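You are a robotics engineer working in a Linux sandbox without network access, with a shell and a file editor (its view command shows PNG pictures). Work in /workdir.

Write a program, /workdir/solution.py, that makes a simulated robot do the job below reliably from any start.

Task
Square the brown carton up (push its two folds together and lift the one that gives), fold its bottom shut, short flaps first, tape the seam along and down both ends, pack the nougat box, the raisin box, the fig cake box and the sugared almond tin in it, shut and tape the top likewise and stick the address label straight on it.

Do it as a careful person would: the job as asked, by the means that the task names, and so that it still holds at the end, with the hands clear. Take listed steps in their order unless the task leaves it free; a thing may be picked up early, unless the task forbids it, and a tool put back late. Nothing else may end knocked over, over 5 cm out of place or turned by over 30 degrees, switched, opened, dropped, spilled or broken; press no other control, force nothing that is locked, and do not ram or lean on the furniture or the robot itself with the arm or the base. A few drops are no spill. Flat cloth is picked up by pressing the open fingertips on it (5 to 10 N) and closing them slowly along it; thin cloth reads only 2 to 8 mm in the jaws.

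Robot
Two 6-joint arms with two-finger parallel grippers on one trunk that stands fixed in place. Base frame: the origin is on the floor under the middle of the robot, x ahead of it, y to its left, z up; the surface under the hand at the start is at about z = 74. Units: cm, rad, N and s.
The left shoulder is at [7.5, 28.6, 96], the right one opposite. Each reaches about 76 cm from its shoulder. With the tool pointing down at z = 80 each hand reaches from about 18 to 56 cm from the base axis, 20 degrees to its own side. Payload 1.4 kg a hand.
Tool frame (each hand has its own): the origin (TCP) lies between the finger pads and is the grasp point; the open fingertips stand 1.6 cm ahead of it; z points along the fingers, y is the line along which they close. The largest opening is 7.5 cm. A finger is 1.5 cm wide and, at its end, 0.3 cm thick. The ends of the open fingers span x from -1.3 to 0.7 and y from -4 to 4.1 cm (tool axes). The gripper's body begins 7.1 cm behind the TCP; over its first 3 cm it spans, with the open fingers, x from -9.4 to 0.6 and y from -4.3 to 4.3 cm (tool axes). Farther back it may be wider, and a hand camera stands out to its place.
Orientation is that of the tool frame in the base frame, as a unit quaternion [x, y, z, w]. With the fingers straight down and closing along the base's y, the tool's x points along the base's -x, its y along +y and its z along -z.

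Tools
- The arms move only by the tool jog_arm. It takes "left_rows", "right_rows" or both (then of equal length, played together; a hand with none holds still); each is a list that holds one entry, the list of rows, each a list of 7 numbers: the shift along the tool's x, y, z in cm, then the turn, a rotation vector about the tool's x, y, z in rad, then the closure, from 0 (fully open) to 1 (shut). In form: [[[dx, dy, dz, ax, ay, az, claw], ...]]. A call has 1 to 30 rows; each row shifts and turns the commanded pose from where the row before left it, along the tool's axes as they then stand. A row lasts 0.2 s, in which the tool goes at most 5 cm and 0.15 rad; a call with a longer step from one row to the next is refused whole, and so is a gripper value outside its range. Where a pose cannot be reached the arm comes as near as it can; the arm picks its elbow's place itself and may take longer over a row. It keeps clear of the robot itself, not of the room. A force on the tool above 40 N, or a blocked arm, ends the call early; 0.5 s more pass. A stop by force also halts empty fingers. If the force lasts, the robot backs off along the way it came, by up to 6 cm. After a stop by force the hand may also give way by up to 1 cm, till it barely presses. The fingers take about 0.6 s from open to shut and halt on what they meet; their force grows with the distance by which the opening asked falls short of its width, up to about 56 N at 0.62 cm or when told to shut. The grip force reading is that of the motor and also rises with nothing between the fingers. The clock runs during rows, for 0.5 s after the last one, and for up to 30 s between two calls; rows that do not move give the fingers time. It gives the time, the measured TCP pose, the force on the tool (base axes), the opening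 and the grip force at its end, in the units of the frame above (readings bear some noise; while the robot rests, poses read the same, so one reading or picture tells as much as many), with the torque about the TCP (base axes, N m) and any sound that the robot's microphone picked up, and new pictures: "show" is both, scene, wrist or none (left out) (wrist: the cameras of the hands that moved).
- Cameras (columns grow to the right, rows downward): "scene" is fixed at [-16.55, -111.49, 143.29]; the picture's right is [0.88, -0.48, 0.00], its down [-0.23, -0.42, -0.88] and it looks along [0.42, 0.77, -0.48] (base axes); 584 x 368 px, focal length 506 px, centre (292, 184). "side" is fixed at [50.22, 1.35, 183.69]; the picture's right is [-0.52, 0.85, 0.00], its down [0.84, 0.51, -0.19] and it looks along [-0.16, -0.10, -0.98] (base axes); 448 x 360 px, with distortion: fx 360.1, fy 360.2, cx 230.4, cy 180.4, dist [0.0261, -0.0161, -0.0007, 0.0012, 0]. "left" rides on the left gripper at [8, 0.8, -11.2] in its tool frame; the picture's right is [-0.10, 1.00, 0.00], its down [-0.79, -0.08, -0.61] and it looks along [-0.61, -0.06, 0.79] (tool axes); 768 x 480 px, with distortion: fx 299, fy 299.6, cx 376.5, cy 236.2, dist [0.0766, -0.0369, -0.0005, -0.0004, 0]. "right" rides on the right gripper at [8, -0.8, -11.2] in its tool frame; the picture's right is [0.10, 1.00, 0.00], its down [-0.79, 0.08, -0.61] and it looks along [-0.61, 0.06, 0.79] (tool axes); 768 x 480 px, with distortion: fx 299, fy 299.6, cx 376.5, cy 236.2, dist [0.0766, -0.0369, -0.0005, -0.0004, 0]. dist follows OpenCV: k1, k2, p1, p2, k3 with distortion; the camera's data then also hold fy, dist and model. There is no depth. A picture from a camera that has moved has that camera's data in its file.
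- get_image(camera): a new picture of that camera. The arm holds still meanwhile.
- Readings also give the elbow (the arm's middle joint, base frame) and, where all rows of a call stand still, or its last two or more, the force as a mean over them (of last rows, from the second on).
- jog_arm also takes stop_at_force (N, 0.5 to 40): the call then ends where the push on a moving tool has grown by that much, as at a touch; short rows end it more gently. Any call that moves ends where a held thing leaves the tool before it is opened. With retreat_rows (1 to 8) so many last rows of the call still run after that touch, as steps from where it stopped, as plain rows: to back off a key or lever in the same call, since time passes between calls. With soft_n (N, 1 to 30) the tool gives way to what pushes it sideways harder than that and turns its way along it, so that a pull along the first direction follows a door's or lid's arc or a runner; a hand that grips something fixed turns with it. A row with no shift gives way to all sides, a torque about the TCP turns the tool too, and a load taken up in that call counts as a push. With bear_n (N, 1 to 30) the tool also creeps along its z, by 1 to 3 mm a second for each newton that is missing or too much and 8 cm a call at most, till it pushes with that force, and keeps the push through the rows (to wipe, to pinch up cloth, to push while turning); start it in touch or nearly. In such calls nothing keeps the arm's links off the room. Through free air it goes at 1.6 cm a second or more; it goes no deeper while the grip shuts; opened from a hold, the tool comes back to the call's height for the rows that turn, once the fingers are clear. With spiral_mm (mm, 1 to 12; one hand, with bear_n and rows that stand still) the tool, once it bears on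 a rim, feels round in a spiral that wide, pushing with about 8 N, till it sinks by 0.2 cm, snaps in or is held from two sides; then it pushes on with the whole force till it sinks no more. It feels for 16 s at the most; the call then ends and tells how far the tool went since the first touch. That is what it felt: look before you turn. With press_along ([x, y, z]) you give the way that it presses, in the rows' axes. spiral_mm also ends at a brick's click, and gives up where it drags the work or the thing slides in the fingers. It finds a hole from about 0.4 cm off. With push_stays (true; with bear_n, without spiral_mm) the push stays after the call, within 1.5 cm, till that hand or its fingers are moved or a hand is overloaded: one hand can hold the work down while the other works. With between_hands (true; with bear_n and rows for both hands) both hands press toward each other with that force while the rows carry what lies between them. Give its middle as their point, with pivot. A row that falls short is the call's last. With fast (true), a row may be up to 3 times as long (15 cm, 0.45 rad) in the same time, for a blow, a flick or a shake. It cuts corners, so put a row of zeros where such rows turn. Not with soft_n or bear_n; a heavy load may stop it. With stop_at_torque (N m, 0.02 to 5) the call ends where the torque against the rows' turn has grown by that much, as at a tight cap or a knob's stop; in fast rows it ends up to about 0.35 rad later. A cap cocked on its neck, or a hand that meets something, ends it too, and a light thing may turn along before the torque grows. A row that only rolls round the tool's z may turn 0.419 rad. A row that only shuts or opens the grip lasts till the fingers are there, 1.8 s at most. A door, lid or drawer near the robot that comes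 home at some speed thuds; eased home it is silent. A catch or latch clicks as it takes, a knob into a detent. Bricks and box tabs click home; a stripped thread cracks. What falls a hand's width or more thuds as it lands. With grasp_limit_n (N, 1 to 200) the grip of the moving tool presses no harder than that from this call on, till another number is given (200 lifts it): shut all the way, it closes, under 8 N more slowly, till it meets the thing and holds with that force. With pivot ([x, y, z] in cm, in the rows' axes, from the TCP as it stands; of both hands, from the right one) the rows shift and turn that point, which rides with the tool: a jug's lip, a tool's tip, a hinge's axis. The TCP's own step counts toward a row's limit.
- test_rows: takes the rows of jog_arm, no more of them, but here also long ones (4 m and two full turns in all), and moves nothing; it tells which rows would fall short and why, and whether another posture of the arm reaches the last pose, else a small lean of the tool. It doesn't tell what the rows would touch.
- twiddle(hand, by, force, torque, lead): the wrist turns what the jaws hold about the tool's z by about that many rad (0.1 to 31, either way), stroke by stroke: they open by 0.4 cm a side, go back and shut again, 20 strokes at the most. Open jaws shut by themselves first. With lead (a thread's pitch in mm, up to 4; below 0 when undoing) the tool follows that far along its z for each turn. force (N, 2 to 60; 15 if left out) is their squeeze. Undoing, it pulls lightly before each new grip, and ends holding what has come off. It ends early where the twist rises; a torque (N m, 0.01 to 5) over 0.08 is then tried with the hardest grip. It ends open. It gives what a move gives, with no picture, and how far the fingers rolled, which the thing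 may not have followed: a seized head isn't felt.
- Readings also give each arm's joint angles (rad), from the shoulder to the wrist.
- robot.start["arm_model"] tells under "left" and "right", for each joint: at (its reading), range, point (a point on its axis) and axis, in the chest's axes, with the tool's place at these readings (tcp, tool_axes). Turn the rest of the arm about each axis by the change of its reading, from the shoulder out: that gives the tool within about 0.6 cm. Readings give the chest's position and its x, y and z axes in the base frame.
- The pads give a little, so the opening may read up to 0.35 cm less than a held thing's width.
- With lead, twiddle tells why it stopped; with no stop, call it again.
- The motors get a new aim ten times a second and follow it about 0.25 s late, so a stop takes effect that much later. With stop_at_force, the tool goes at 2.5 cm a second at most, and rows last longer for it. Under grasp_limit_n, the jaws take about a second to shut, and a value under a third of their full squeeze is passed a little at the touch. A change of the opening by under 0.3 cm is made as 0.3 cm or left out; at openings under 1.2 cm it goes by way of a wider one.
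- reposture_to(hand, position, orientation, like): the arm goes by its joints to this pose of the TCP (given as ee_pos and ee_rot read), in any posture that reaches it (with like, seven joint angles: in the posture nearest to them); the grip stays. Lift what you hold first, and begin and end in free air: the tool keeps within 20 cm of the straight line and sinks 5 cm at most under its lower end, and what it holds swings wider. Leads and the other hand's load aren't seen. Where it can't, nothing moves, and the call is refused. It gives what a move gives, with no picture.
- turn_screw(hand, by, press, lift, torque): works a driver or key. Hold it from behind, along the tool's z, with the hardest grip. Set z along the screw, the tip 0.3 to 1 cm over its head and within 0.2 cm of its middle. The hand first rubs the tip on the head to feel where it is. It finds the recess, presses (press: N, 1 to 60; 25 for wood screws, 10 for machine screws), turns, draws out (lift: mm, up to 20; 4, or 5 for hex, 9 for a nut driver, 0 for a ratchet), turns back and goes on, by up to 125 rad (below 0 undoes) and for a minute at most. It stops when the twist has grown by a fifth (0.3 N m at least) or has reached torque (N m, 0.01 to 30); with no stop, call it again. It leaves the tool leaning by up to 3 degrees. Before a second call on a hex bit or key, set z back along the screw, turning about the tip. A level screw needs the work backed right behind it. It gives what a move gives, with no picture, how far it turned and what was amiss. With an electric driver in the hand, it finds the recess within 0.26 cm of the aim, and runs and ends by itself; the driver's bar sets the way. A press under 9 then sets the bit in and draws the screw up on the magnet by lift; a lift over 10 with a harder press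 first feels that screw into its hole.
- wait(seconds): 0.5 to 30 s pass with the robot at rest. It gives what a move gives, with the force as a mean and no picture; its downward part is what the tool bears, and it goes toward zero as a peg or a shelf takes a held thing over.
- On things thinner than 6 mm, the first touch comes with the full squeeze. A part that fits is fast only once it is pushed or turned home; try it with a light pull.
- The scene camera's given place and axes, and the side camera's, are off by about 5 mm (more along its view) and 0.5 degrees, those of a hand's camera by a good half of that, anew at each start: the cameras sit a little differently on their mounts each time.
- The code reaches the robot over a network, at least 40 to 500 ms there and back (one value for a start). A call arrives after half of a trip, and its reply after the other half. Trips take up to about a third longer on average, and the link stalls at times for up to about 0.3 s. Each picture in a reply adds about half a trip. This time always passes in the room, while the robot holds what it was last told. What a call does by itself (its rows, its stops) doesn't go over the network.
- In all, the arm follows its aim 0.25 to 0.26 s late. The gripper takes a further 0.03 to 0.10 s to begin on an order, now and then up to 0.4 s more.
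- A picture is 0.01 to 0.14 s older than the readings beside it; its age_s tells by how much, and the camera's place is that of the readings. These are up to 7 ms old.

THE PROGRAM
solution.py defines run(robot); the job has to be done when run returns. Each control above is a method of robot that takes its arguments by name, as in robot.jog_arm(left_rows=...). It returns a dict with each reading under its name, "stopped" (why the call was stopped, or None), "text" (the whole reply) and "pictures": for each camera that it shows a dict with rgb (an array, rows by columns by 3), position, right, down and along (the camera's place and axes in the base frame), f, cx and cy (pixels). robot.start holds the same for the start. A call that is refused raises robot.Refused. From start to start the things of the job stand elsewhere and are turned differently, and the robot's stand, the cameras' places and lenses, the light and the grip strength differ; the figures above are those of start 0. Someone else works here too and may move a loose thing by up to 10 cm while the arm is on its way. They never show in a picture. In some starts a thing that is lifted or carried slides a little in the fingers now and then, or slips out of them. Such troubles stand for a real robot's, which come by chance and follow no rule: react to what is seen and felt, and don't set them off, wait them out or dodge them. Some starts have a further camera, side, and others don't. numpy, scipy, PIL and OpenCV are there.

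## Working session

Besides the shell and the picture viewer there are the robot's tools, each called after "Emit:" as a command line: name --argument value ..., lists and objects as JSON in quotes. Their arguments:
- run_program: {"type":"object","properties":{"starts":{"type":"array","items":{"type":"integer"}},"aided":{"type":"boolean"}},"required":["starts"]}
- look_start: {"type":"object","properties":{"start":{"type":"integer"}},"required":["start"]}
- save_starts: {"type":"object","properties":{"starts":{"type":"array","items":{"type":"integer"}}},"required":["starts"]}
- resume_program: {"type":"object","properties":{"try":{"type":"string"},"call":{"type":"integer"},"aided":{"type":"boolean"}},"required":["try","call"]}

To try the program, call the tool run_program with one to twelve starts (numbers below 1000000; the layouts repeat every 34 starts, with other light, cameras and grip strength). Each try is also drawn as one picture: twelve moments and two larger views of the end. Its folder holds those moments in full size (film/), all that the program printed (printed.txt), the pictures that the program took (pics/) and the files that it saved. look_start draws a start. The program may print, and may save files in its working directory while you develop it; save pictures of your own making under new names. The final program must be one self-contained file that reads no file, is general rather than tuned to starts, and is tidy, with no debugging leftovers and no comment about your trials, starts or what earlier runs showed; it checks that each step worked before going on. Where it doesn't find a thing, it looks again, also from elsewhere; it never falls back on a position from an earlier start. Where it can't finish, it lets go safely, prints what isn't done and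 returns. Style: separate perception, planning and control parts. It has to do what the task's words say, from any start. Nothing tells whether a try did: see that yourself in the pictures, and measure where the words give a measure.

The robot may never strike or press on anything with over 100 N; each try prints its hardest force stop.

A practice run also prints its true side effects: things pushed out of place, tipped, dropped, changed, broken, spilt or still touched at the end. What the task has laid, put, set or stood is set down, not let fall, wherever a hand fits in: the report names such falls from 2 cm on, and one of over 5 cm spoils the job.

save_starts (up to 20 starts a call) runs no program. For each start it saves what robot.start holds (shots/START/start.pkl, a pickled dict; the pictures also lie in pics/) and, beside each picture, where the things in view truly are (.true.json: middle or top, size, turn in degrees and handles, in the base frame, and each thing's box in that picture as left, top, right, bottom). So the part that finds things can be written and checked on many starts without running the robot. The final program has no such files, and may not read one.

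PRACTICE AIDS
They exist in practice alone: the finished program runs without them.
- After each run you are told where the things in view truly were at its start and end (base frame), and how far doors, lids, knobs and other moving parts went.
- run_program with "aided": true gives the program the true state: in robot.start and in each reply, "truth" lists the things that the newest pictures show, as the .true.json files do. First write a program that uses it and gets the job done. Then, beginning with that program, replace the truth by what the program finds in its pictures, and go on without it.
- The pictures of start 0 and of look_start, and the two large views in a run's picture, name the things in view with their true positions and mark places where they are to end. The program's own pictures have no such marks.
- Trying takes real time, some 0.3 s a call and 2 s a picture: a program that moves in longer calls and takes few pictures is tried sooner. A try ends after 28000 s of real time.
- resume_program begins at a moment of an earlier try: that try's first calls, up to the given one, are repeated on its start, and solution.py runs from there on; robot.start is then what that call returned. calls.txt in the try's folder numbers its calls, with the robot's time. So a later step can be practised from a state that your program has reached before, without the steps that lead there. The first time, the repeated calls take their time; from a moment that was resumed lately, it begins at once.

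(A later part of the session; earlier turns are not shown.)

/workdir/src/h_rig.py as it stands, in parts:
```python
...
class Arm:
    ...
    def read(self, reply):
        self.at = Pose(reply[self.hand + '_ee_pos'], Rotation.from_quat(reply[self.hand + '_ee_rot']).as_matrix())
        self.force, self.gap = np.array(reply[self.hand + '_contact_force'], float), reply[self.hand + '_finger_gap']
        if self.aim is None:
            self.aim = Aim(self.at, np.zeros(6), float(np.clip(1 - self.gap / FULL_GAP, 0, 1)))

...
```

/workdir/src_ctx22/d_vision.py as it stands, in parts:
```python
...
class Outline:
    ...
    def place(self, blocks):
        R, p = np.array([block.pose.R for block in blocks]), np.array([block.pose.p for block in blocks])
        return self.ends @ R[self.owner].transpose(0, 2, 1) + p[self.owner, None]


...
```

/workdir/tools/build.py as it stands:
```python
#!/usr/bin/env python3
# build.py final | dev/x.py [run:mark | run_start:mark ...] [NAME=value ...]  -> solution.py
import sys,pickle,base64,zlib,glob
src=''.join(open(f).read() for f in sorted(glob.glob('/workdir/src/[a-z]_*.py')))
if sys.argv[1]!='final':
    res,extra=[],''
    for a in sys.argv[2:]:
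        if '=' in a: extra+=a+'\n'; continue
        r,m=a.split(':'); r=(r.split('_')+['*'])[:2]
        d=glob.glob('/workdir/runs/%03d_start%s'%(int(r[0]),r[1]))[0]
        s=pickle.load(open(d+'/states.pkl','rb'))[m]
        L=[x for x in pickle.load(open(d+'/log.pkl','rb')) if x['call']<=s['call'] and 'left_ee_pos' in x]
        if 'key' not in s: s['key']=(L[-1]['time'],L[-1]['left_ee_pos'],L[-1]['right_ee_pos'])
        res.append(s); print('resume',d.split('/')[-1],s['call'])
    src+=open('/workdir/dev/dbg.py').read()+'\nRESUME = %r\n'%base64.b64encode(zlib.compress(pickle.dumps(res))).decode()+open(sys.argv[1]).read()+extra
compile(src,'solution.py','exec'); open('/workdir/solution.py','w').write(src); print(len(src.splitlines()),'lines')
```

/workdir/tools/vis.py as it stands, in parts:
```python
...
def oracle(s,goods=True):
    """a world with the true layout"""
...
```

```bash
cd /workdir && sed -n 262,345p src/g_plans.py; sed -n 660,765p src/g_plans.py
```

```text
    OPENING = 3.4

    @property
    def mouth(self):
        return self.start @ Pose(X * -10)

    @property
    def end(self):
        return self.place.spun(self.TURN) @ Pose(X * (self.GRIP + self.HALF - LONG_WALL - SHORT_WALL + BOARD / 2))

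    def under(self, turn):
        """On the table between the hands, with the carton rolled so far."""
        share = np.interp(turn, (0, 50, 90), (0, 0.5, 1))
        return self.mouth.toward(self.end, share).shifted(4 * share * (1 - share) * vec(self.bow_x, self.bow_y, 0)) if turn else self.mouth

    def rolled(self, turn, second, lift=0.0, back=0.0):
        """The hands with the carton rolled so far, in their first grip or in their second, which they take at 50 degrees."""
        (c, s), under = cos_sin(turn), self.under(turn)
        tilts = (self.left_retilt + 50, self.right_retilt + 50) if second else (self.left_tilt, self.right_tilt)
        return {hand: (under @ tip_at((0, side * self.HALF, self.DEPTH * s + self.GRIP * c + lift),
                                      rot(Y, turn - tilt) @ rot(X, -side * self.LEAN) @ down())).ahead(-back)
                for hand, side, tilt in zip(HANDS, (1, -1), tilts)}

    def follow(self, world):
        shear = math.radians(world.rest('carton')[0])
        self.start = world.place('carton') @ Pose((0.8, WIDTH / 2 - (self.GRIP - BOARD) * math.tan(shear), 0))

    def bringings(self, lying, start):
        """Plans for drawing the carton, by one side flap, from where it is lying to a better start."""
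        grips = [lying.inv() @ self.mouth @ tip_at((0, side * self.HALF, self.GRIP), down(0, tilt)) for tilt in (62, 70) for side in (1, -1)]
        return (Bringing(start @ self.start.inv() @ lying, start=lying, hand=hand, grip=grip) for hand in HANDS for grip in grips)

    def first_stances(self):
        return [self.rolled(0, False, 0, 3.6)]

    def stances(self):
        return [*self.first_stances(), self.rolled(50, False), self.rolled(50, True), self.rolled(90, True, 1), self.rolled(90, True, 0, 5)]

    def footprints(self):
        """Also the room of what is low of the carton on its way."""
        swept = []
        for turn in (20, 35, 50, 60, 70, 80):
            c, s = cos_sin(turn)
            edge, before, beyond = self.DEPTH * c - self.GRIP * s, min(7 * c / s, 12), min(7 * s / c, 2 * (LONG_WALL + SHORT_WALL - self.HALF) * s)
            swept.append(footprint(self.under(turn) @ Pose(X * (edge + (beyond - before) / 2)), before + beyond, 2 * self.HALF + BOARD))
        return [footprint(self.place), *swept]


class Righting(Upending):
    """The same for the carton that lies on a short wall with its bottom shut."""
    FREE = dict(Upending.FREE, left_tilt=(60, 4), right_tilt=(60, 4))
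    HALF, DEPTH, GRIP, LEAN, TURN = LONG_WALL, 15.2, 11.0, 9, 0

    def follow(self, world):
        self.start = world.place('carton')


class Bringing(Moving):
    """One hand pinches a flap of the open carton and draws the carton along."""
    OPENING = 5.0

    @classmethod
    def options(cls, world, place, hinge):
        course, angles = Moving(place, start=world.place('carton')), world.rest('carton')[1:]
        tune(world, [course])
        flaps = [Pose().spun(90 * flap - 90) @ Pose((0, (SHORT_WALL, LONG_WALL)[flap % 2], hinge), rot(X, angles[flap]))
                 for flap in (1, 3, 0, 2) if angles[flap] < max(30, min(angles) + 1)]
        return (cls(**vars(course), hand=hand, grip=flap @ tip_at(Z * 4.8, down(roll, tilt)))
                for tilt in (15, 30, 0, 45) for flap in flaps for hand in HANDS[::-1] for roll in (0, 180))

    def way(self):
        return [self.pose(share).shifted(Z * 0.35) @ self.grip for share in np.linspace(0, 1, 8)]

    def stances(self):
        way = self.way()
        return [{self.hand: pose} for pose in (way[0].ahead(-5), *way, way[-1].ahead(-5))]


class Drawing(Bringing):
    """The right hand draws the tape gun (at start) to the place by the end of its handle."""
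    OPENING, SPARE = 6.5, 1.0
    thing, hand = 'gun', 'right'

    @classmethod
    OPENING, SWING = 6.0, 14
    held = {}

    def follow(self, world):
        super().follow(world)
        self.held = {name: world.place(name).inv() for name in world.held if world.swing(name) <= self.SWING}

    def grip(self, name):
        return self.held.get(name) or goods_grip(GOODS[name], *self.SLOTS[name][3:])

    def way(self, name):
        """The thing's foot, from above the flaps down to its slot."""
        x, y, lean = self.SLOTS[name][:3]
        side = -1.5 + 0.35 * (y + 1.5) + lean * 0.07
        steps = [(-2.5, 22.3, -22), (-2.5, 19.3, -22), (side - 0.5, 12, min(lean, -10)), (side + 0.3, 8.5, min(lean, -5)),
                 (y, 4.2 if name == TIN else 3.6, lean), (y, 0.5, lean)]
        return [self.place @ Pose((x, y, z + abs(cos_sin(lean)[1]) * 2.6), rot(X, lean) @ rot(Z, 180 * (x > 0))) for y, z, lean in steps]

    def above(self, name):
        return self.way(name)[0] @ self.grip(name)

    def floor(self):
        """Points all over the carton's inside, about as high as the goods."""
        return self.place @ np.array([(x, y, 3.0) for x in np.arange(-10, 10.1) for y in np.arange(-6.5, 6.6)])

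    def stances(self):
        return [dict(left=foot @ self.grip(name)) for name in self.SLOTS for foot in self.way(name)[1:]]


class Schedule:
    """The plans of all the steps, each at the place where it has most room, and the part of the table that they need."""

    def __init__(self, world):
        def placed(leeway, *plans):
            tune(world, plans, vec(*leeway))
            return plans[0]

        self.square = placed((8, 10, 12), Squaring(on_table(49.5, -9, 0)))
        self.upend = Upending(start=self.square.fold @ Pose((HEIGHT / 2 + 0.8, LENGTH / 2, 0)))
        self.tuck = {BOTTOM_UP: placed((5, 5, 8), Tucking(on_table(41.5, -3.5, 64), hinge=BOTTOM_UP), self.upend),
                     TOP_UP: placed((5, 5, 8), Tucking(on_table(41.5, -3.5, 64), hinge=TOP_UP))}
        self.seal = {BOTTOM_UP: placed((5, 6, 10), Sealing(on_table(46, -11, 0), hinge=BOTTOM_UP, sequel=Toppling.starting)),
                     TOP_UP: placed((5, 6, 10), Sealing(on_table(47, -12, 0), hinge=TOP_UP, sequel=Labelling))}
        self.topple = placed((5, 6, 10), Toppling(on_table(51, -4, 0), start=self.seal[BOTTOM_UP].pushed.place @ Pose(X)))
        self.right = placed((5, 6, 10), Righting(on_table(44, -4, 10), start=self.topple.place))
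        self.pack = placed((6, 8, 12), Packing(on_table(40, -2.5, 55)))
        self.slide = placed((), Sliding(self.square.place, start=world.place('carton')))
        plans = [self.square, self.upend, *self.tuck.values(), *self.seal.values(), self.topple, self.right, self.pack]
        moves = [(self.right, self.pack), (self.pack, self.tuck[TOP_UP])] + [(self.tuck[hinge], self.seal[hinge]) for hinge in self.tuck]
        moves = [placed((), Moving(b.place, start=a.place, shares=(0.25, 0.5, 0.75))) for a, b in moves]
        self.footprints = [block for plan in plans + moves + [self.slide] for block in plan.footprints()]
        balls = np.vstack([plan.taken(world) for plan in plans])
        self.balls = balls[balls[:, 2] - balls[:, 3] < TABLE + 9]

    def room(self, points):
        """From the points to what the carton and the arms will take up."""
        arms = spatial.distance.cdist(points.reshape(-1, 3), self.balls[:, :3]) - self.balls[:, 3]
        return np.minimum(distances(self.footprints, points).min(-1), arms.min(1).reshape(points.shape[:-1]))

    def packing_grip(self, world, name):
        return best_of(world, Fetching.options(world, name, [goods_grip(world.shapes[name], *Packing.SLOTS[name][3:])]))

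    def in_the_way(self, world, name):
        return self.room(rim(world.blocks_of(name))).min() < 2.0

    def parking(self, world, name, for_long):
        """The plan for setting the thing in the hand down at a free place, if possible one from which it can be packed."""
        grip, later = world.place(name).inv(), copy.deepcopy(world)
        if for_long:
            later.expect('carton', self.pack.place, shape=partial(standing_carton, TOP_UP), rest=np.zeros(5))
        best = None
        for lack, spot in self.spots(world, name, math.degrees(math.acos(-grip.R[2, 2])), for_long):
            if best and best.lack < lack + 0.3:
                break
            put = Fetching(spot, thing=name, grip=grip)
            later.expect(name, spot, rest=())
            again = min(self.packing_grip(later, name).lack, 4 if for_long else 99)
            put.lack = max(lack, put.wants(world).max(), again * (0.35 if for_long else 1))
            best = put if not best or put.lack < best.lack else best
        return best

    def spots(self, world, name, tilt, for_long):
        """Places for a thing that is held with that tilt, with what they lack: the best, and those toward the corner, first."""
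        grid = np.stack(np.meshgrid(np.arange(20, 66.0), np.arange(2, 62.0), np.arange(-90, 91, 30)), -1).reshape(-1, 3)
        out = grid[:, :2] - ARM_BASE['left'][:2]
        reach, askew = norm(out), abs(np.degrees(np.arctan2(out[:, 1], out[:, 0])) - grid[:, 2])
        fits = (reach > 24 + 0.2 * tilt) & (reach < 45 + 0.4 * tilt) & (askew < 95 - 1.2 * tilt)
        places = [on_table(*spot) for spot in grid[fits]]
        lacks = np.concatenate([self.cramped(world, name, places[i:i + 200], for_long) for i in range(0, len(places), 200)])
        lacks = np.maximum(lacks, np.clip(reach[fits] - 44, 0, 1.2))
        order = np.argsort(lacks + (grid[fits] @ vec(1, -1, 0) * for_long + askew[fits] / 10) / 200)
        return [(lacks[i], places[i]) for i in order[:200]]

    def cramped(self, world, name, places, for_long):
        """What the thing, and the fingers at it, lack in room at each of the places."""
        length, width, height = world.shapes[name].size
        outline = np.array([(u * length / 2, v * width / 2, 1) for u in np.linspace(-1, 1, 5) for v in (-1, 0, 1)])
        fingers = np.array([(x, v * (width / 2 + FINGER_ROOM), 1) for x in (-2.5, 0, 2.5) for v in (-1, 1)])
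        outline, fingers = (np.array([place @ points for place in places]) for points in (outline, fingers))
        others = world.blocks(name, 'carton') if for_long else world.blocks(name)
        lacks = [(1.5 - world.spare(outline).min(1)) / 0.5, (2 - distances(others, outline).min((1, 2))) / 0.5,
                 -distances(others, fingers).min((1, 2)) / 0.4]
        lacks += [-claim(world, thing).distance(outline).min(1) / 0.4 for thing in GOODS if thing in world.shapes and thing != name]
        if for_long:
            lacks.append((3 - self.room(outline + Z * (height - 1)).min(1)) / 0.7)
        return np.max(lacks, 0)
```

```bash
cd /workdir && sleep 45; cat /tmp/d7.txt | cut -c1-700 | grep -v "sim .* cpu [0-9.]*$"; python3 - <<'EOF'
exec(open('/workdir/tools/vis.py').read())
for s in range(34):
    W=oracle(s); print(s,'table x%.0f'%W.place('table').p[0],'poster',W.place('poster').p[:2].round(),'feeder',W.place('feeder').p[:2].round(),'gun',W.place('gun').p[:2].round(),end=' | ' if s%2==0 else '\n')
EOF
```

```text
0 table x20 poster [ 67. -23.] feeder [50. 13.] gun [ 44. -52.] | 1 table x25 poster [ 72. -23.] feeder [56. 14.] gun [ 50. -50.]
2 table x24 poster [ 72. -33.] feeder [55.  3.] gun [ 49. -62.] | 3 table x20 poster [ 67. -25.] feeder [54. 13.] gun [ 48. -51.]
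4 table x29 poster [ 74. -23.] feeder [60. 22.] gun [ 56. -50.] | 5 table x25 poster [ 71. -16.] feeder [50. 14.] gun [ 56. -51.]
6 table x25 poster [ 70. -23.] feeder [61. 11.] gun [ 48. -48.] | 7 table x34 poster [ 83. -29.] feeder [53.  5.] gun [ 66. -46.]
8 table x25 poster [ 72. -13.] feeder [55. 23.] gun [ 49. -42.] | 9 table x30 poster [ 77. -17.] feeder [66. 18.] gun [ 62. -51.]
10 table x25 poster [ 68. -27.] feeder [54. 13.] gun [ 50. -55.] | 11 table x34 poster [ 74. -22.] feeder [58. 12.] gun [ 59. -47.]
12 table x29 poster [ 71. -15.] feeder [54. 20.] gun [ 64. -56.] | 13 table x30 poster [ 71. -13.] feeder [58. 19.] gun [ 63. -48.]
14 table x35 poster [ 83. -28.] feeder [65.  8.] gun [ 60. -57.] | 15 table x30 poster [ 75. -26.] feeder [61.  9.] gun [ 56. -56.]
16 table x20 poster [ 64. -44.] feeder [55.  3.] gun [ 47. -62.] | 17 table x30 poster [ 69. -19.] feeder [63. 12.] gun [ 58. -59.]
18 table x35 poster [ 83. -28.] feeder [65.  8.] gun [ 60. -57.] | 19 table x25 poster [ 71. -38.] feeder [59.  1.] gun [ 50. -65.]
20 table x19 poster [ 58. -32.] feeder [53. 22.] gun [ 41. -50.] | 21 table x24 poster [72. -4.] feeder [54. 24.] gun [ 54. -42.]
22 table x24 poster [ 72. -13.] feeder [55. 23.] gun [ 49. -43.] | 23 table x25 poster [ 73. -21.] feeder [60. -4.] gun [ 63. -61.]
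24 table x35 poster [ 79. -27.] feeder [66.  9.] gun [ 69. -61.] | 25 table x25 poster [ 73. -17.] feeder [55. 18.] gun [ 50. -47.]
26 table x24 poster [ 68. -19.] feeder [51. 15.] gun [ 51. -41.] | 27 table x30 poster [ 70. -27.] feeder [63.  4.] gun [ 63. -66.]
28 table x35 poster [ 83. -34.] feeder [68.  2.] gun [ 65. -52.] | 29 table x25 poster [ 67. -36.] feeder [60.  7.] gun [ 48. -57.]
30 table x29 poster [ 77. -28.] feeder [66.  6.] gun [ 61. -54.] | 31 table x19 poster [ 68. -22.] feeder [54. 16.] gun [ 42. -56.]
32 table x34 poster [ 80. -20.] feeder [64. 26.] gun [ 59. -43.] | 33 table x25 poster [ 72. -16.] feeder [57. 15.] gun [ 48. -42.]
```

```bash
cd /workdir && sleep 20; cat /tmp/d7.txt | cut -c1-900
```

```text
(no output)
```

Emit:
look_start --start 7

```text
time: 0.0
left_ee_pos: [30.84, 12.45, 100.62]
left_ee_rot: [0.003, 1.0, -0.005, 0.0]
left_contact_force: [0.1, 0.4, -0.8]
left_torque: [0.02, 0.03, -0.02]
left_finger_gap: 7.5
left_gripper_force: 0.1
left_joint angles: [0.538, 0.267, 0.0, 1.417, 1.452, 1.562, 0.532]
left_elbow: [13.7, 25.4, 121.49]
right_ee_pos: [30.8, -12.78, 100.53]
right_ee_rot: [-0.002, 1.0, 0.008, 0.003]
right_contact_force: [-0.1, -0.3, 0.2]
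right_torque: [0.0, -0.04, 0.0]
right_finger_gap: 7.5
right_gripper_force: 0.0
right_joint angles: [0.529, 0.251, 0.0, 1.44, 1.438, 1.56, 0.524]
right_elbow: [13.4, -25.7, 121.6]
chest position: [-0.0, -0.0, 96.0]
chest axes: [[1.0, -0.0002, 0.0], [0.0002, 1.0, 0.0], [0.0, 0.0, 1.0]]
pictures: runs/122_start7/pics/000_scene.png, runs/122_start7/pics/000_right.png, runs/122_start7/pics/000_left.png, runs/122_start7/pics/000_side.png
```

View /workdir/runs/122_start7/pics/000_side.png

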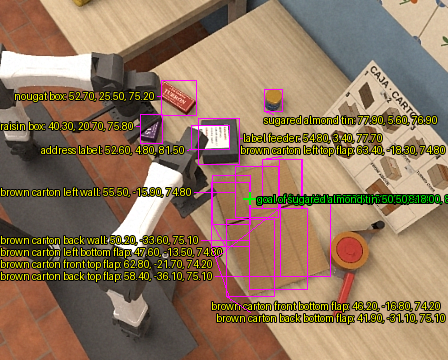

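```bash
sleep 60; cat /tmp/d7.txt | cut -c1-900; pgrep -f dry.py
```

```text
{'square': '52 -32 -25 !1.3', 'upend': '46 -13 63 !0.0', 'topple': '54 -15 -0 !0.2', 'right': '46 -15 0 !0.4', 'pack': '42 -8 45 !10.1', 'slide': '52 -32 -25 !0.3'}
   find the things                      sim   5 cpu 32.1
   clear the work area                  sim  24 cpu 1.4
   square the carton up                 sim 110 cpu 2.3
     no route right 5 4.9s q [-0.6   0.72  1.61  0.82  1.04  0.1 ] [ 0.28  0.31  2.93 -1.15 -0.64 -0.32] gaps [14.36 18.79 10.28  1.98 22.77] [3.89 8.16 2.9  1.25 9.45]
     no route right 3 5.4s q [-0.6   0.72  1.61  0.82  1.04  0.1 ] [ 0.28  0.31  2.93 -1.15 -0.64 -0.32] gaps [14.36 18.79 10.28  1.98 22.77] [3.89 8.16 2.9  1.25 9.45]
   stand it bottom up                   sim  48 cpu 12.6
   crease one short bottom flap         sim  23 cpu 0.9
   crease the other short bottom flap   sim  20 cpu 0.6
   fold the short bottom flaps          sim  24 cpu 0.8
   bend one long bottom flap in         sim  42 cpu 0.4
   bend the other long bottom flap in   sim  33 cpu 0.7
   fold the long bottom flaps           sim  25 cpu 1.4
   tape the bottom                      sim 133 cpu 2.7
   put the tape gun back                sim  13 cpu 0.4
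   lay it on its end                    sim  35 cpu 2.0
   stand it top up                      sim  42 cpu 2.7
   pack the nougat box                  sim  61 cpu 1.5
   pack the fig cake box                sim  37 cpu 0.7
   pack the raisin box                  sim  38 cpu 0.8
   pack the sugared almond tin          sim  68 cpu 5.1
   crease one short top flap            sim  47 cpu 1.7
   crease the other short top flap      sim  20 cpu 0.5
   fold the short top flaps             sim  24 cpu 0.7
   bend one long top flap in            sim  42 cpu 0.4
   bend the other long top flap in      sim  32 cpu 0.4
   fold the long top flaps              sim  25 cpu 1.1
   tape the top                         sim 118 cpu 2.6
   put the tape gun back                sim  13 cpu 0.3
   take the label                       sim  24 cpu 0.8
   stick the label on                   sim  36 cpu 1.6
   clear the hands                      sim   3 cpu 0.0
7 sim 1164 calls 467 pics 220 cpu 79 fig(40,36) slidelr1.0 draw3/12!0 bring sug(43,27)!2 bring | carry draw:4; lower397 l thing:0.0; lower401 l thing:0.0; take sug lack:12
```

```bash
cd /workdir; ls; wc -l src/*.py; ls runs | tail -5
```

```text
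dev
pics
runs
shots
solution.py
src
src_ctx21
src_ctx22
start0
tools
view
   158 src/a_geometry.py
   105 src/b_arms.py
   103 src/c_shapes.py
   254 src/d_vision.py
   308 src/e_world.py
   143 src/f_room.py
   765 src/g_plans.py
   283 src/h_rig.py
    65 src/i_eyes.py
   660 src/j_skills.py
    61 src/k_job.py
  2905 total
121_start45
121_start53
121_start61
121_start68
122_start7
```

```bash
cd /workdir; cp -r src src_ctx23; python3 tools/build.py dev/x_job.py STOP=None PATIENCE=9; python3 -m py_compile solution.py && wc -l solution.py; cat dev/x_job.py | head -80
```

```text
3075 lines
3075 solution.py
STOP = None
REPLAN = 0
PATIENCE = 1
TROUBLES = [0]
_back_off = Skill.back_off
def _dback(self):
    TROUBLES[0] += 1
    say('RETRY after', str(sys.exc_info()[1]))
    if TROUBLES[0] > PATIENCE: raise SystemError('out of patience')
    return _back_off(self)
Skill.back_off = _dback
def run(robot):
    job = Job(robot); _truths(robot.start)
    since = restore(job)
    if since and int(since) > 0:
        S = job.taping.schedule
        for p in [*vars(S).values(), *S.seal.values(), *S.tuck.values()]:
            if isinstance(p, Plan):
                for k, (usual, _) in p.FREE.items(): vars(p).setdefault(k, usual)
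    if since and REPLAN:
        S = job.taping.schedule
        for hinge, x, sequel in ((BOTTOM_UP, 45, Toppling.starting), (TOP_UP, 47, Labelling))[(int(since) > 8) + (int(since) > 22):]:
            S.seal[hinge] = Sealing(on_table(x, -12, 0), hinge=hinge, sequel=sequel); tune(job.world, [S.seal[hinge]], vec(5, 6, 10))
        if int(since) <= 12:
            S.topple = Toppling(on_table(51, -4, 0), start=S.seal[BOTTOM_UP].pushed.place @ Pose(X)); tune(job.world, [S.topple], vec(5, 6, 10))
            S.right = Righting(on_table(44, -4, 10), start=S.topple.place); tune(job.world, [S.right], vec(5, 6, 10))
    try:
        for i, (words, action) in enumerate(job.steps()):
            if since and i < int(since): continue
            if i == STOP: break
            mark(job, str(i)); say('>>', words)
            action()
        else:
            print('Done.')
    except Exception as e:
        say('END', i, words, repr(e)[:200], ' '.join('%s:%d' % (f.name, f.lineno) for f in traceback.extract_tb(e.__traceback__)[-5:]), loud=True)
    mark(job, 'end' if i != STOP else str(i))
```

Emit:
run_program --starts '[25,28,29,30,31,32,102,87,55,72,110,41]' --aided true

```text
start 25: the program ran to its end; ended at 1207 s after 756 calls; force stops 0; side effects: pc label is still touched; picture: runs/123_start25/film.png
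truly, at the start (base frame, cm): brown carton middle [47.1, -10.8, 74.2], turned -102.0 degrees; nougat box middle [45.7, 30.7, 75.2], turned -14.0 degrees; brown carton inside top [43.0, -9.9, 81.8], turned -102.0 degrees; raisin box middle [30.5, 33.0, 75.8], turned -172.0 degrees; fig cake box middle [36.0, 9.7, 75.5], turned -172.0 degrees; sugared almond tin middle [47.7, 9.9, 76.9], turned -94.0 degrees; address label middle [55.2, 18.0, 81.5], turned -90.0 degrees; brown carton front bottom flap middle [38.6, -9.0, 74.2], turned to 0.0 degrees (shut 90.0, open 0.0); brown carton left bottom flap middle [39.7, -5.6, 74.8], turned to 0.0 degrees (shut 90.0, open 0.0); brown carton back bottom flap middle [35.5, -23.6, 75.1], turned to 0.0 degrees (shut 90.0, open 0.0); label feeder middle [57.8, 18.0, 77.7], turned -90.0 degrees; brown carton right bottom flap middle [35.2, -27.1, 74.4], turned to -0.0 degrees (shut 90.0, open 0.0); brown carton left wall middle [47.8, -7.3, 74.8], turned to 2.0 degrees (shut 90.0, open 0.0); brown carton back wall middle [43.9, -25.4, 75.1], turned to 178.0 degrees (shut 90.0, open 0.0); brown carton left top flap middle [55.9, -9.0, 74.8], turned to 0.0 degrees (shut 90.0, open 0.0); brown carton front top flap middle [55.5, -12.5, 74.2], turned to 0.0 degrees (shut 90.0, open 0.0)
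truly, at the end (base frame, cm): brown carton middle [34.1, 1.4, 79.0], turned 53.0 degrees; nougat box middle [41.1, -8.1, 75.9], turned 55.0 degrees; brown carton inside top [40.3, -3.2, 74.8], turned 53.0 degrees; raisin box middle [30.5, 33.0, 75.8], turned -172.0 degrees; fig cake box middle [36.7, 24.5, 75.5], turned 180.0 degrees; sugared almond tin middle [40.6, 44.2, 76.9], turned -30.0 degrees; address label middle [55.2, 18.0, 81.5], turned -90.0 degrees; brown carton right wall middle [47.0, 5.8, 79.0], turned to 89.2 degrees (shut 90.0, open 0.0); label feeder middle [57.8, 18.0, 77.7], turned -90.0 degrees; brown carton right top flap middle [47.0, 5.9, 87.2], turned to -1.2 degrees (shut 90.0, open 0.0); brown carton right bottom flap middle [44.7, 2.8, 74.5], turned to 89.7 degrees (shut 90.0, open 0.0); brown carton front top flap middle [34.0, 1.4, 87.6], turned to -1.3 degrees (shut 90.0, open 0.0); brown carton front bottom flap middle [37.2, -0.9, 74.2], turned to 90.0 degrees (shut 90.0, open 0.0); brown carton back bottom flap middle [43.5, -5.4, 74.2], turned to 90.0 degrees (shut 90.0, open 0.0); brown carton left top flap middle [33.7, -12.1, 87.2], turned to 1.0 degrees (shut 90.0, open 0.0); brown carton back wall middle [46.6, -7.6, 79.0], turned to 90.8 degrees (shut 90.0, open 0.0)
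truly, parts that move: brown carton front bottom flap turns from 90 (shut) to 0 (open) degrees: 0 at the start, -5.5 to 90.3 on the way, 90 at the end; brown carton left bottom flap turns from 90 (shut) to 0 (open) degrees: 0 at the start, 0 to 137.4 on the way, 89.7 at the end; brown carton back bottom flap turns from 90 (shut) to 0 (open) degrees: 0 at the start, -3.3 to 90.3 on the way, 90 at the end; brown carton right bottom flap turns from 90 (shut) to 0 (open) degrees: -0 at the start, -0.9 to 123.9 on the way, 89.7 at the end; brown carton left wall turns from 90 (shut) to 0 (open) degrees: 2 at the start, 2 to 135 on the way, 89.2 at the end; brown carton back wall turns from 90 (shut) to 0 (open) degrees: 178 at the start, 45 to 178 on the way, 90.8 at the end; brown carton left top flap turns from 90 (shut) to 0 (open) degrees: 0 at the start, 0 to 1 on the way, 1 at the end; brown carton front top flap turns from 90 (shut) to 0 (open) degrees: 0 at the start, -8.5 to 2.2 on the way, -1.3 at the end
#48 TROUBLE the sugared almond tin has been moved approach:2269 take:2566 take_goods:2604 TRUE [45.5 -18.1 74.6] z-axis -12/-0 sh 88 T[0 nan nan 0] B[0 0 -0 0]
#87 !! stopped in row 2 (left hand): the arm was blocked (hand on something outside); the commanded pose is now the m slide:2315 square:2324 insist:2207
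#87 TROUBLE stopped in row 2 (left hand): the arm was blocked (hand on something outside); the commanded pose is now the measured one slide:2315 square:2324 insist:2207 TRUE [49.7 -17 74.7] z-axis -11/-0 sh 88 T[0 0 nan 0] B[0 0 nan 0]
#123 TROUBLE the finger has missed the rim pin_rim:2346 crack:2354 square:2326 TRUE [49.7 -17 74.7] z-axis -11/1 sh 88 T[nan 0 nan nan] B[0 0 -0 0]
#157 TROUBLE the finger has missed the rim pin_rim:2346 crack:2354 square:2326 TRUE [49.7 -17 74.6] z-axis -11/-0 sh 88 T[nan nan -0 nan] B[0 0 -0 0]
#658 TROUBLE the fingers do not get down beside the fig cake box take:2569 take_goods:2604 pack:2655 TRUE [40.3 -3.1 79 ] yaw -126 sh 1 up[1 -0 -1 -1] low[nan 90 90 90]
#677 TROUBLE the fingers do not get down beside the fig cake box take:2569 take_goods:2604 pack:2655 TRUE [40.3 -3.1 79 ] yaw -127 sh 1 up[1 nan -1 -1] low[nan 90 90 90]
#697 TROUBLE the fingers do not get down beside the fig cake box take:2569 take_goods:2604 pack:2655 TRUE [40.3 -3.1 79 ] yaw -127 sh 1 up[1 nan -1 -1] low[nan 90 90 90]
#717 TROUBLE the fingers do not get down beside the fig cake box take:2569 take_goods:2604 pack:2655 TRUE [40.3 -3.1 79 ] yaw -127 sh 1 up[1 nan -1 -1] low[nan 90 90 90]
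#737 TROUBLE the fingers do not get down beside the fig cake box take:2569 take_goods:2604 pack:2655 TRUE [40.3 -3.1 79 ] yaw -127 sh 1 up[1 nan -1 -1] low[nan 90 90 90]
#756 TROUBLE the fingers do not get down beside the fig cake box take:2569 take_goods:2604 pack:2655 TRUE [40.3 -3.1 79 ] yaw -127 sh 1 up[1 nan -1 -1] low[nan 90 90 90]
#756 END 15 pack the fig cake box Trouble('the fingers do not get down beside the fig cake box') pack:2655 take_goods:2604 take:2569 check:3034 check:1848

start 28: the program ran to its end; ended at 1605 s after 1077 calls; force stops 0; side effects: none; picture: runs/123_start28/film.png
truly, at the start (base frame, cm): brown carton middle [53.3, -17.8, 74.2], turned -96.0 degrees; nougat box middle [55.5, 16.9, 75.2], turned 96.0 degrees; brown carton inside top [49.1, -17.4, 81.8], turned -96.0 degrees; raisin box middle [45.1, 17.9, 75.8], turned -153.0 degrees; fig cake box middle [49.1, 2.5, 75.5], turned -37.0 degrees; sugared almond tin middle [38.6, -11.3, 76.9], turned -86.0 degrees; address label middle [67.6, 1.9, 81.5], turned -119.0 degrees; brown carton front bottom flap middle [44.7, -16.9, 74.2], turned to 0.0 degrees (shut 90.0, open 0.0); brown carton left bottom flap middle [45.5, -13.5, 74.8], turned to 0.0 degrees (shut 90.0, open 0.0); brown carton back bottom flap middle [43.1, -31.8, 75.1], turned to 0.0 degrees (shut 90.0, open 0.0); brown carton left wall middle [53.7, -14.3, 74.8], turned to 2.0 degrees (shut 90.0, open 0.0); brown carton right bottom flap middle [43.2, -35.4, 74.4], turned to -0.0 degrees (shut 90.0, open 0.0); brown carton back wall middle [51.7, -32.7, 75.1], turned to 178.0 degrees (shut 90.0, open 0.0); brown carton right wall middle [51.4, -36.2, 74.4], turned to 2.0 degrees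 (shut 90.0, open 0.0); brown carton left top flap middle [61.9, -15.2, 74.8], turned to 0.0 degrees (shut 90.0, open 0.0); brown carton front top flap middle [61.9, -18.7, 74.2], turned to 0.0 degrees (shut 90.0, open 0.0)
truly, at the end (base frame, cm): brown carton middle [56.0, -7.4, 79.0], turned -4.0 degrees; address label middle [56.0, -12.0, 84.0], turned -95.0 degrees; brown carton left top flap middle [48.2, -14.6, 83.4], turned to 89.8 degrees (shut 90.0, open 0.0); brown carton left wall middle [44.4, -14.4, 79.0], turned to 89.5 degrees (shut 90.0, open 0.0); brown carton back top flap middle [55.4, -18.9, 83.8], turned to 90.1 degrees (shut 90.0, open 0.0); brown carton back wall middle [55.1, -22.8, 79.0], turned to 90.5 degrees (shut 90.0, open 0.0); brown carton front top flap middle [55.8, -11.2, 83.8], turned to 90.0 degrees (shut 90.0, open 0.0); brown carton back bottom flap middle [55.4, -18.9, 74.2], turned to 90.0 degrees (shut 90.0, open 0.0); red tape gun middle [59.7, -52.7, 76.9], turned 18.0 degrees
truly, parts that move: brown carton front bottom flap turns from 90 (shut) to 0 (open) degrees: 0 at the start, -5.2 to 90 on the way, 90 at the end; brown carton left bottom flap turns from 90 (shut) to 0 (open) degrees: 0 at the start, -0.6 to 133.2 on the way, 89.7 at the end; brown carton back bottom flap turns from 90 (shut) to 0 (open) degrees: 0 at the start, -6.6 to 90.3 on the way, 90 at the end; brown carton left wall turns from 90 (shut) to 0 (open) degrees: 2 at the start, 2 to 135 on the way, 89.5 at the end; brown carton right bottom flap turns from 90 (shut) to 0 (open) degrees: -0 at the start, -0.9 to 123.2 on the way, 89.7 at the end; brown carton back wall turns from 90 (shut) to 0 (open) degrees: 178 at the start, 45 to 178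 on the way, 90.5 at the end; brown carton right wall turns from 90 (shut) to 0 (open) degrees: 2 at the start, 2 to 90.1 on the way, 89.5 at the end; brown carton left top flap turns from 90 (shut) to 0 (open) degrees: 0 at the start, -1.2 to 111.1 on the way, 89.8 at the end
#150 TROUBLE the finger has missed the rim pin_rim:2346 crack:2354 square:2326 TRUE [53.3 -29.2 74.7] z-axis -21/0 sh 88 T[0 0 -0 nan] B[0 0 -0 -0]
#881 TROUBLE the carton has left its place fold_longs:2557 insist:2207 run:3068 TRUE [47.6 -15 79 ] yaw 176 sh 0 up[87 50 87 49] low[nan 90 nan 90]
Done.

start 29: the program ran to its end; ended at 1457 s after 929 calls; force stops 0; side effects: none; picture: runs/123_start29/film.png
truly, at the start (base frame, cm): brown carton middle [40.0, -20.0, 74.2], turned -85.0 degrees; nougat box middle [43.4, 18.9, 75.2], turned -106.0 degrees; brown carton inside top [35.8, -20.4, 81.8], turned -85.0 degrees; raisin box middle [32.5, 18.2, 75.8], turned 71.0 degrees; fig cake box middle [45.2, 0.1, 75.5], turned -144.0 degrees; sugared almond tin middle [60.2, 18.8, 76.9], turned -24.0 degrees; address label middle [60.4, 6.8, 81.5], turned -94.0 degrees; brown carton left bottom flap middle [31.5, -17.3, 74.8], turned to 0.0 degrees (shut 90.0, open 0.0); brown carton front bottom flap middle [31.4, -20.8, 74.2], turned to 0.0 degrees (shut 90.0, open 0.0); brown carton left wall middle [39.7, -16.5, 74.8], turned to 2.0 degrees (shut 90.0, open 0.0); brown carton left top flap middle [47.9, -15.8, 74.8], turned to 0.0 degrees (shut 90.0, open 0.0); brown carton front top flap middle [48.6, -19.2, 74.2], turned to 0.0 degrees (shut 90.0, open 0.0); brown carton back bottom flap middle [32.8, -35.8, 75.1], turned to 0.0 degrees (shut 90.0, open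 0.0); brown carton back wall middle [41.4, -34.9, 75.1], turned to 178.0 degrees (shut 90.0, open 0.0); brown carton right bottom flap middle [33.5, -39.2, 74.4], turned to -0.0 degrees (shut 90.0, open 0.0); brown carton right wall middle [41.7, -38.5, 74.4], turned to 2.0 degrees (shut 90.0, open 0.0)
truly, at the end (base frame, cm): brown carton middle [53.8, -13.4, 79.0], turned -9.0 degrees; address label middle [53.2, -17.7, 84.0], turned -99.0 degrees; brown carton left top flap middle [45.3, -19.8, 83.4], turned to 89.8 degrees (shut 90.0, open 0.0); brown carton left wall middle [41.5, -19.3, 79.0], turned to 89.9 degrees (shut 90.0, open 0.0); brown carton back top flap middle [52.0, -24.8, 83.8], turned to 90.1 degrees (shut 90.0, open 0.0); brown carton back wall middle [51.4, -28.5, 79.0], turned to 90.1 degrees (shut 90.0, open 0.0); red tape gun middle [45.4, -56.3, 76.9], turned -11.0 degrees; brown carton front top flap middle [53.2, -17.1, 83.8], turned to 89.9 degrees (shut 90.0, open 0.0)
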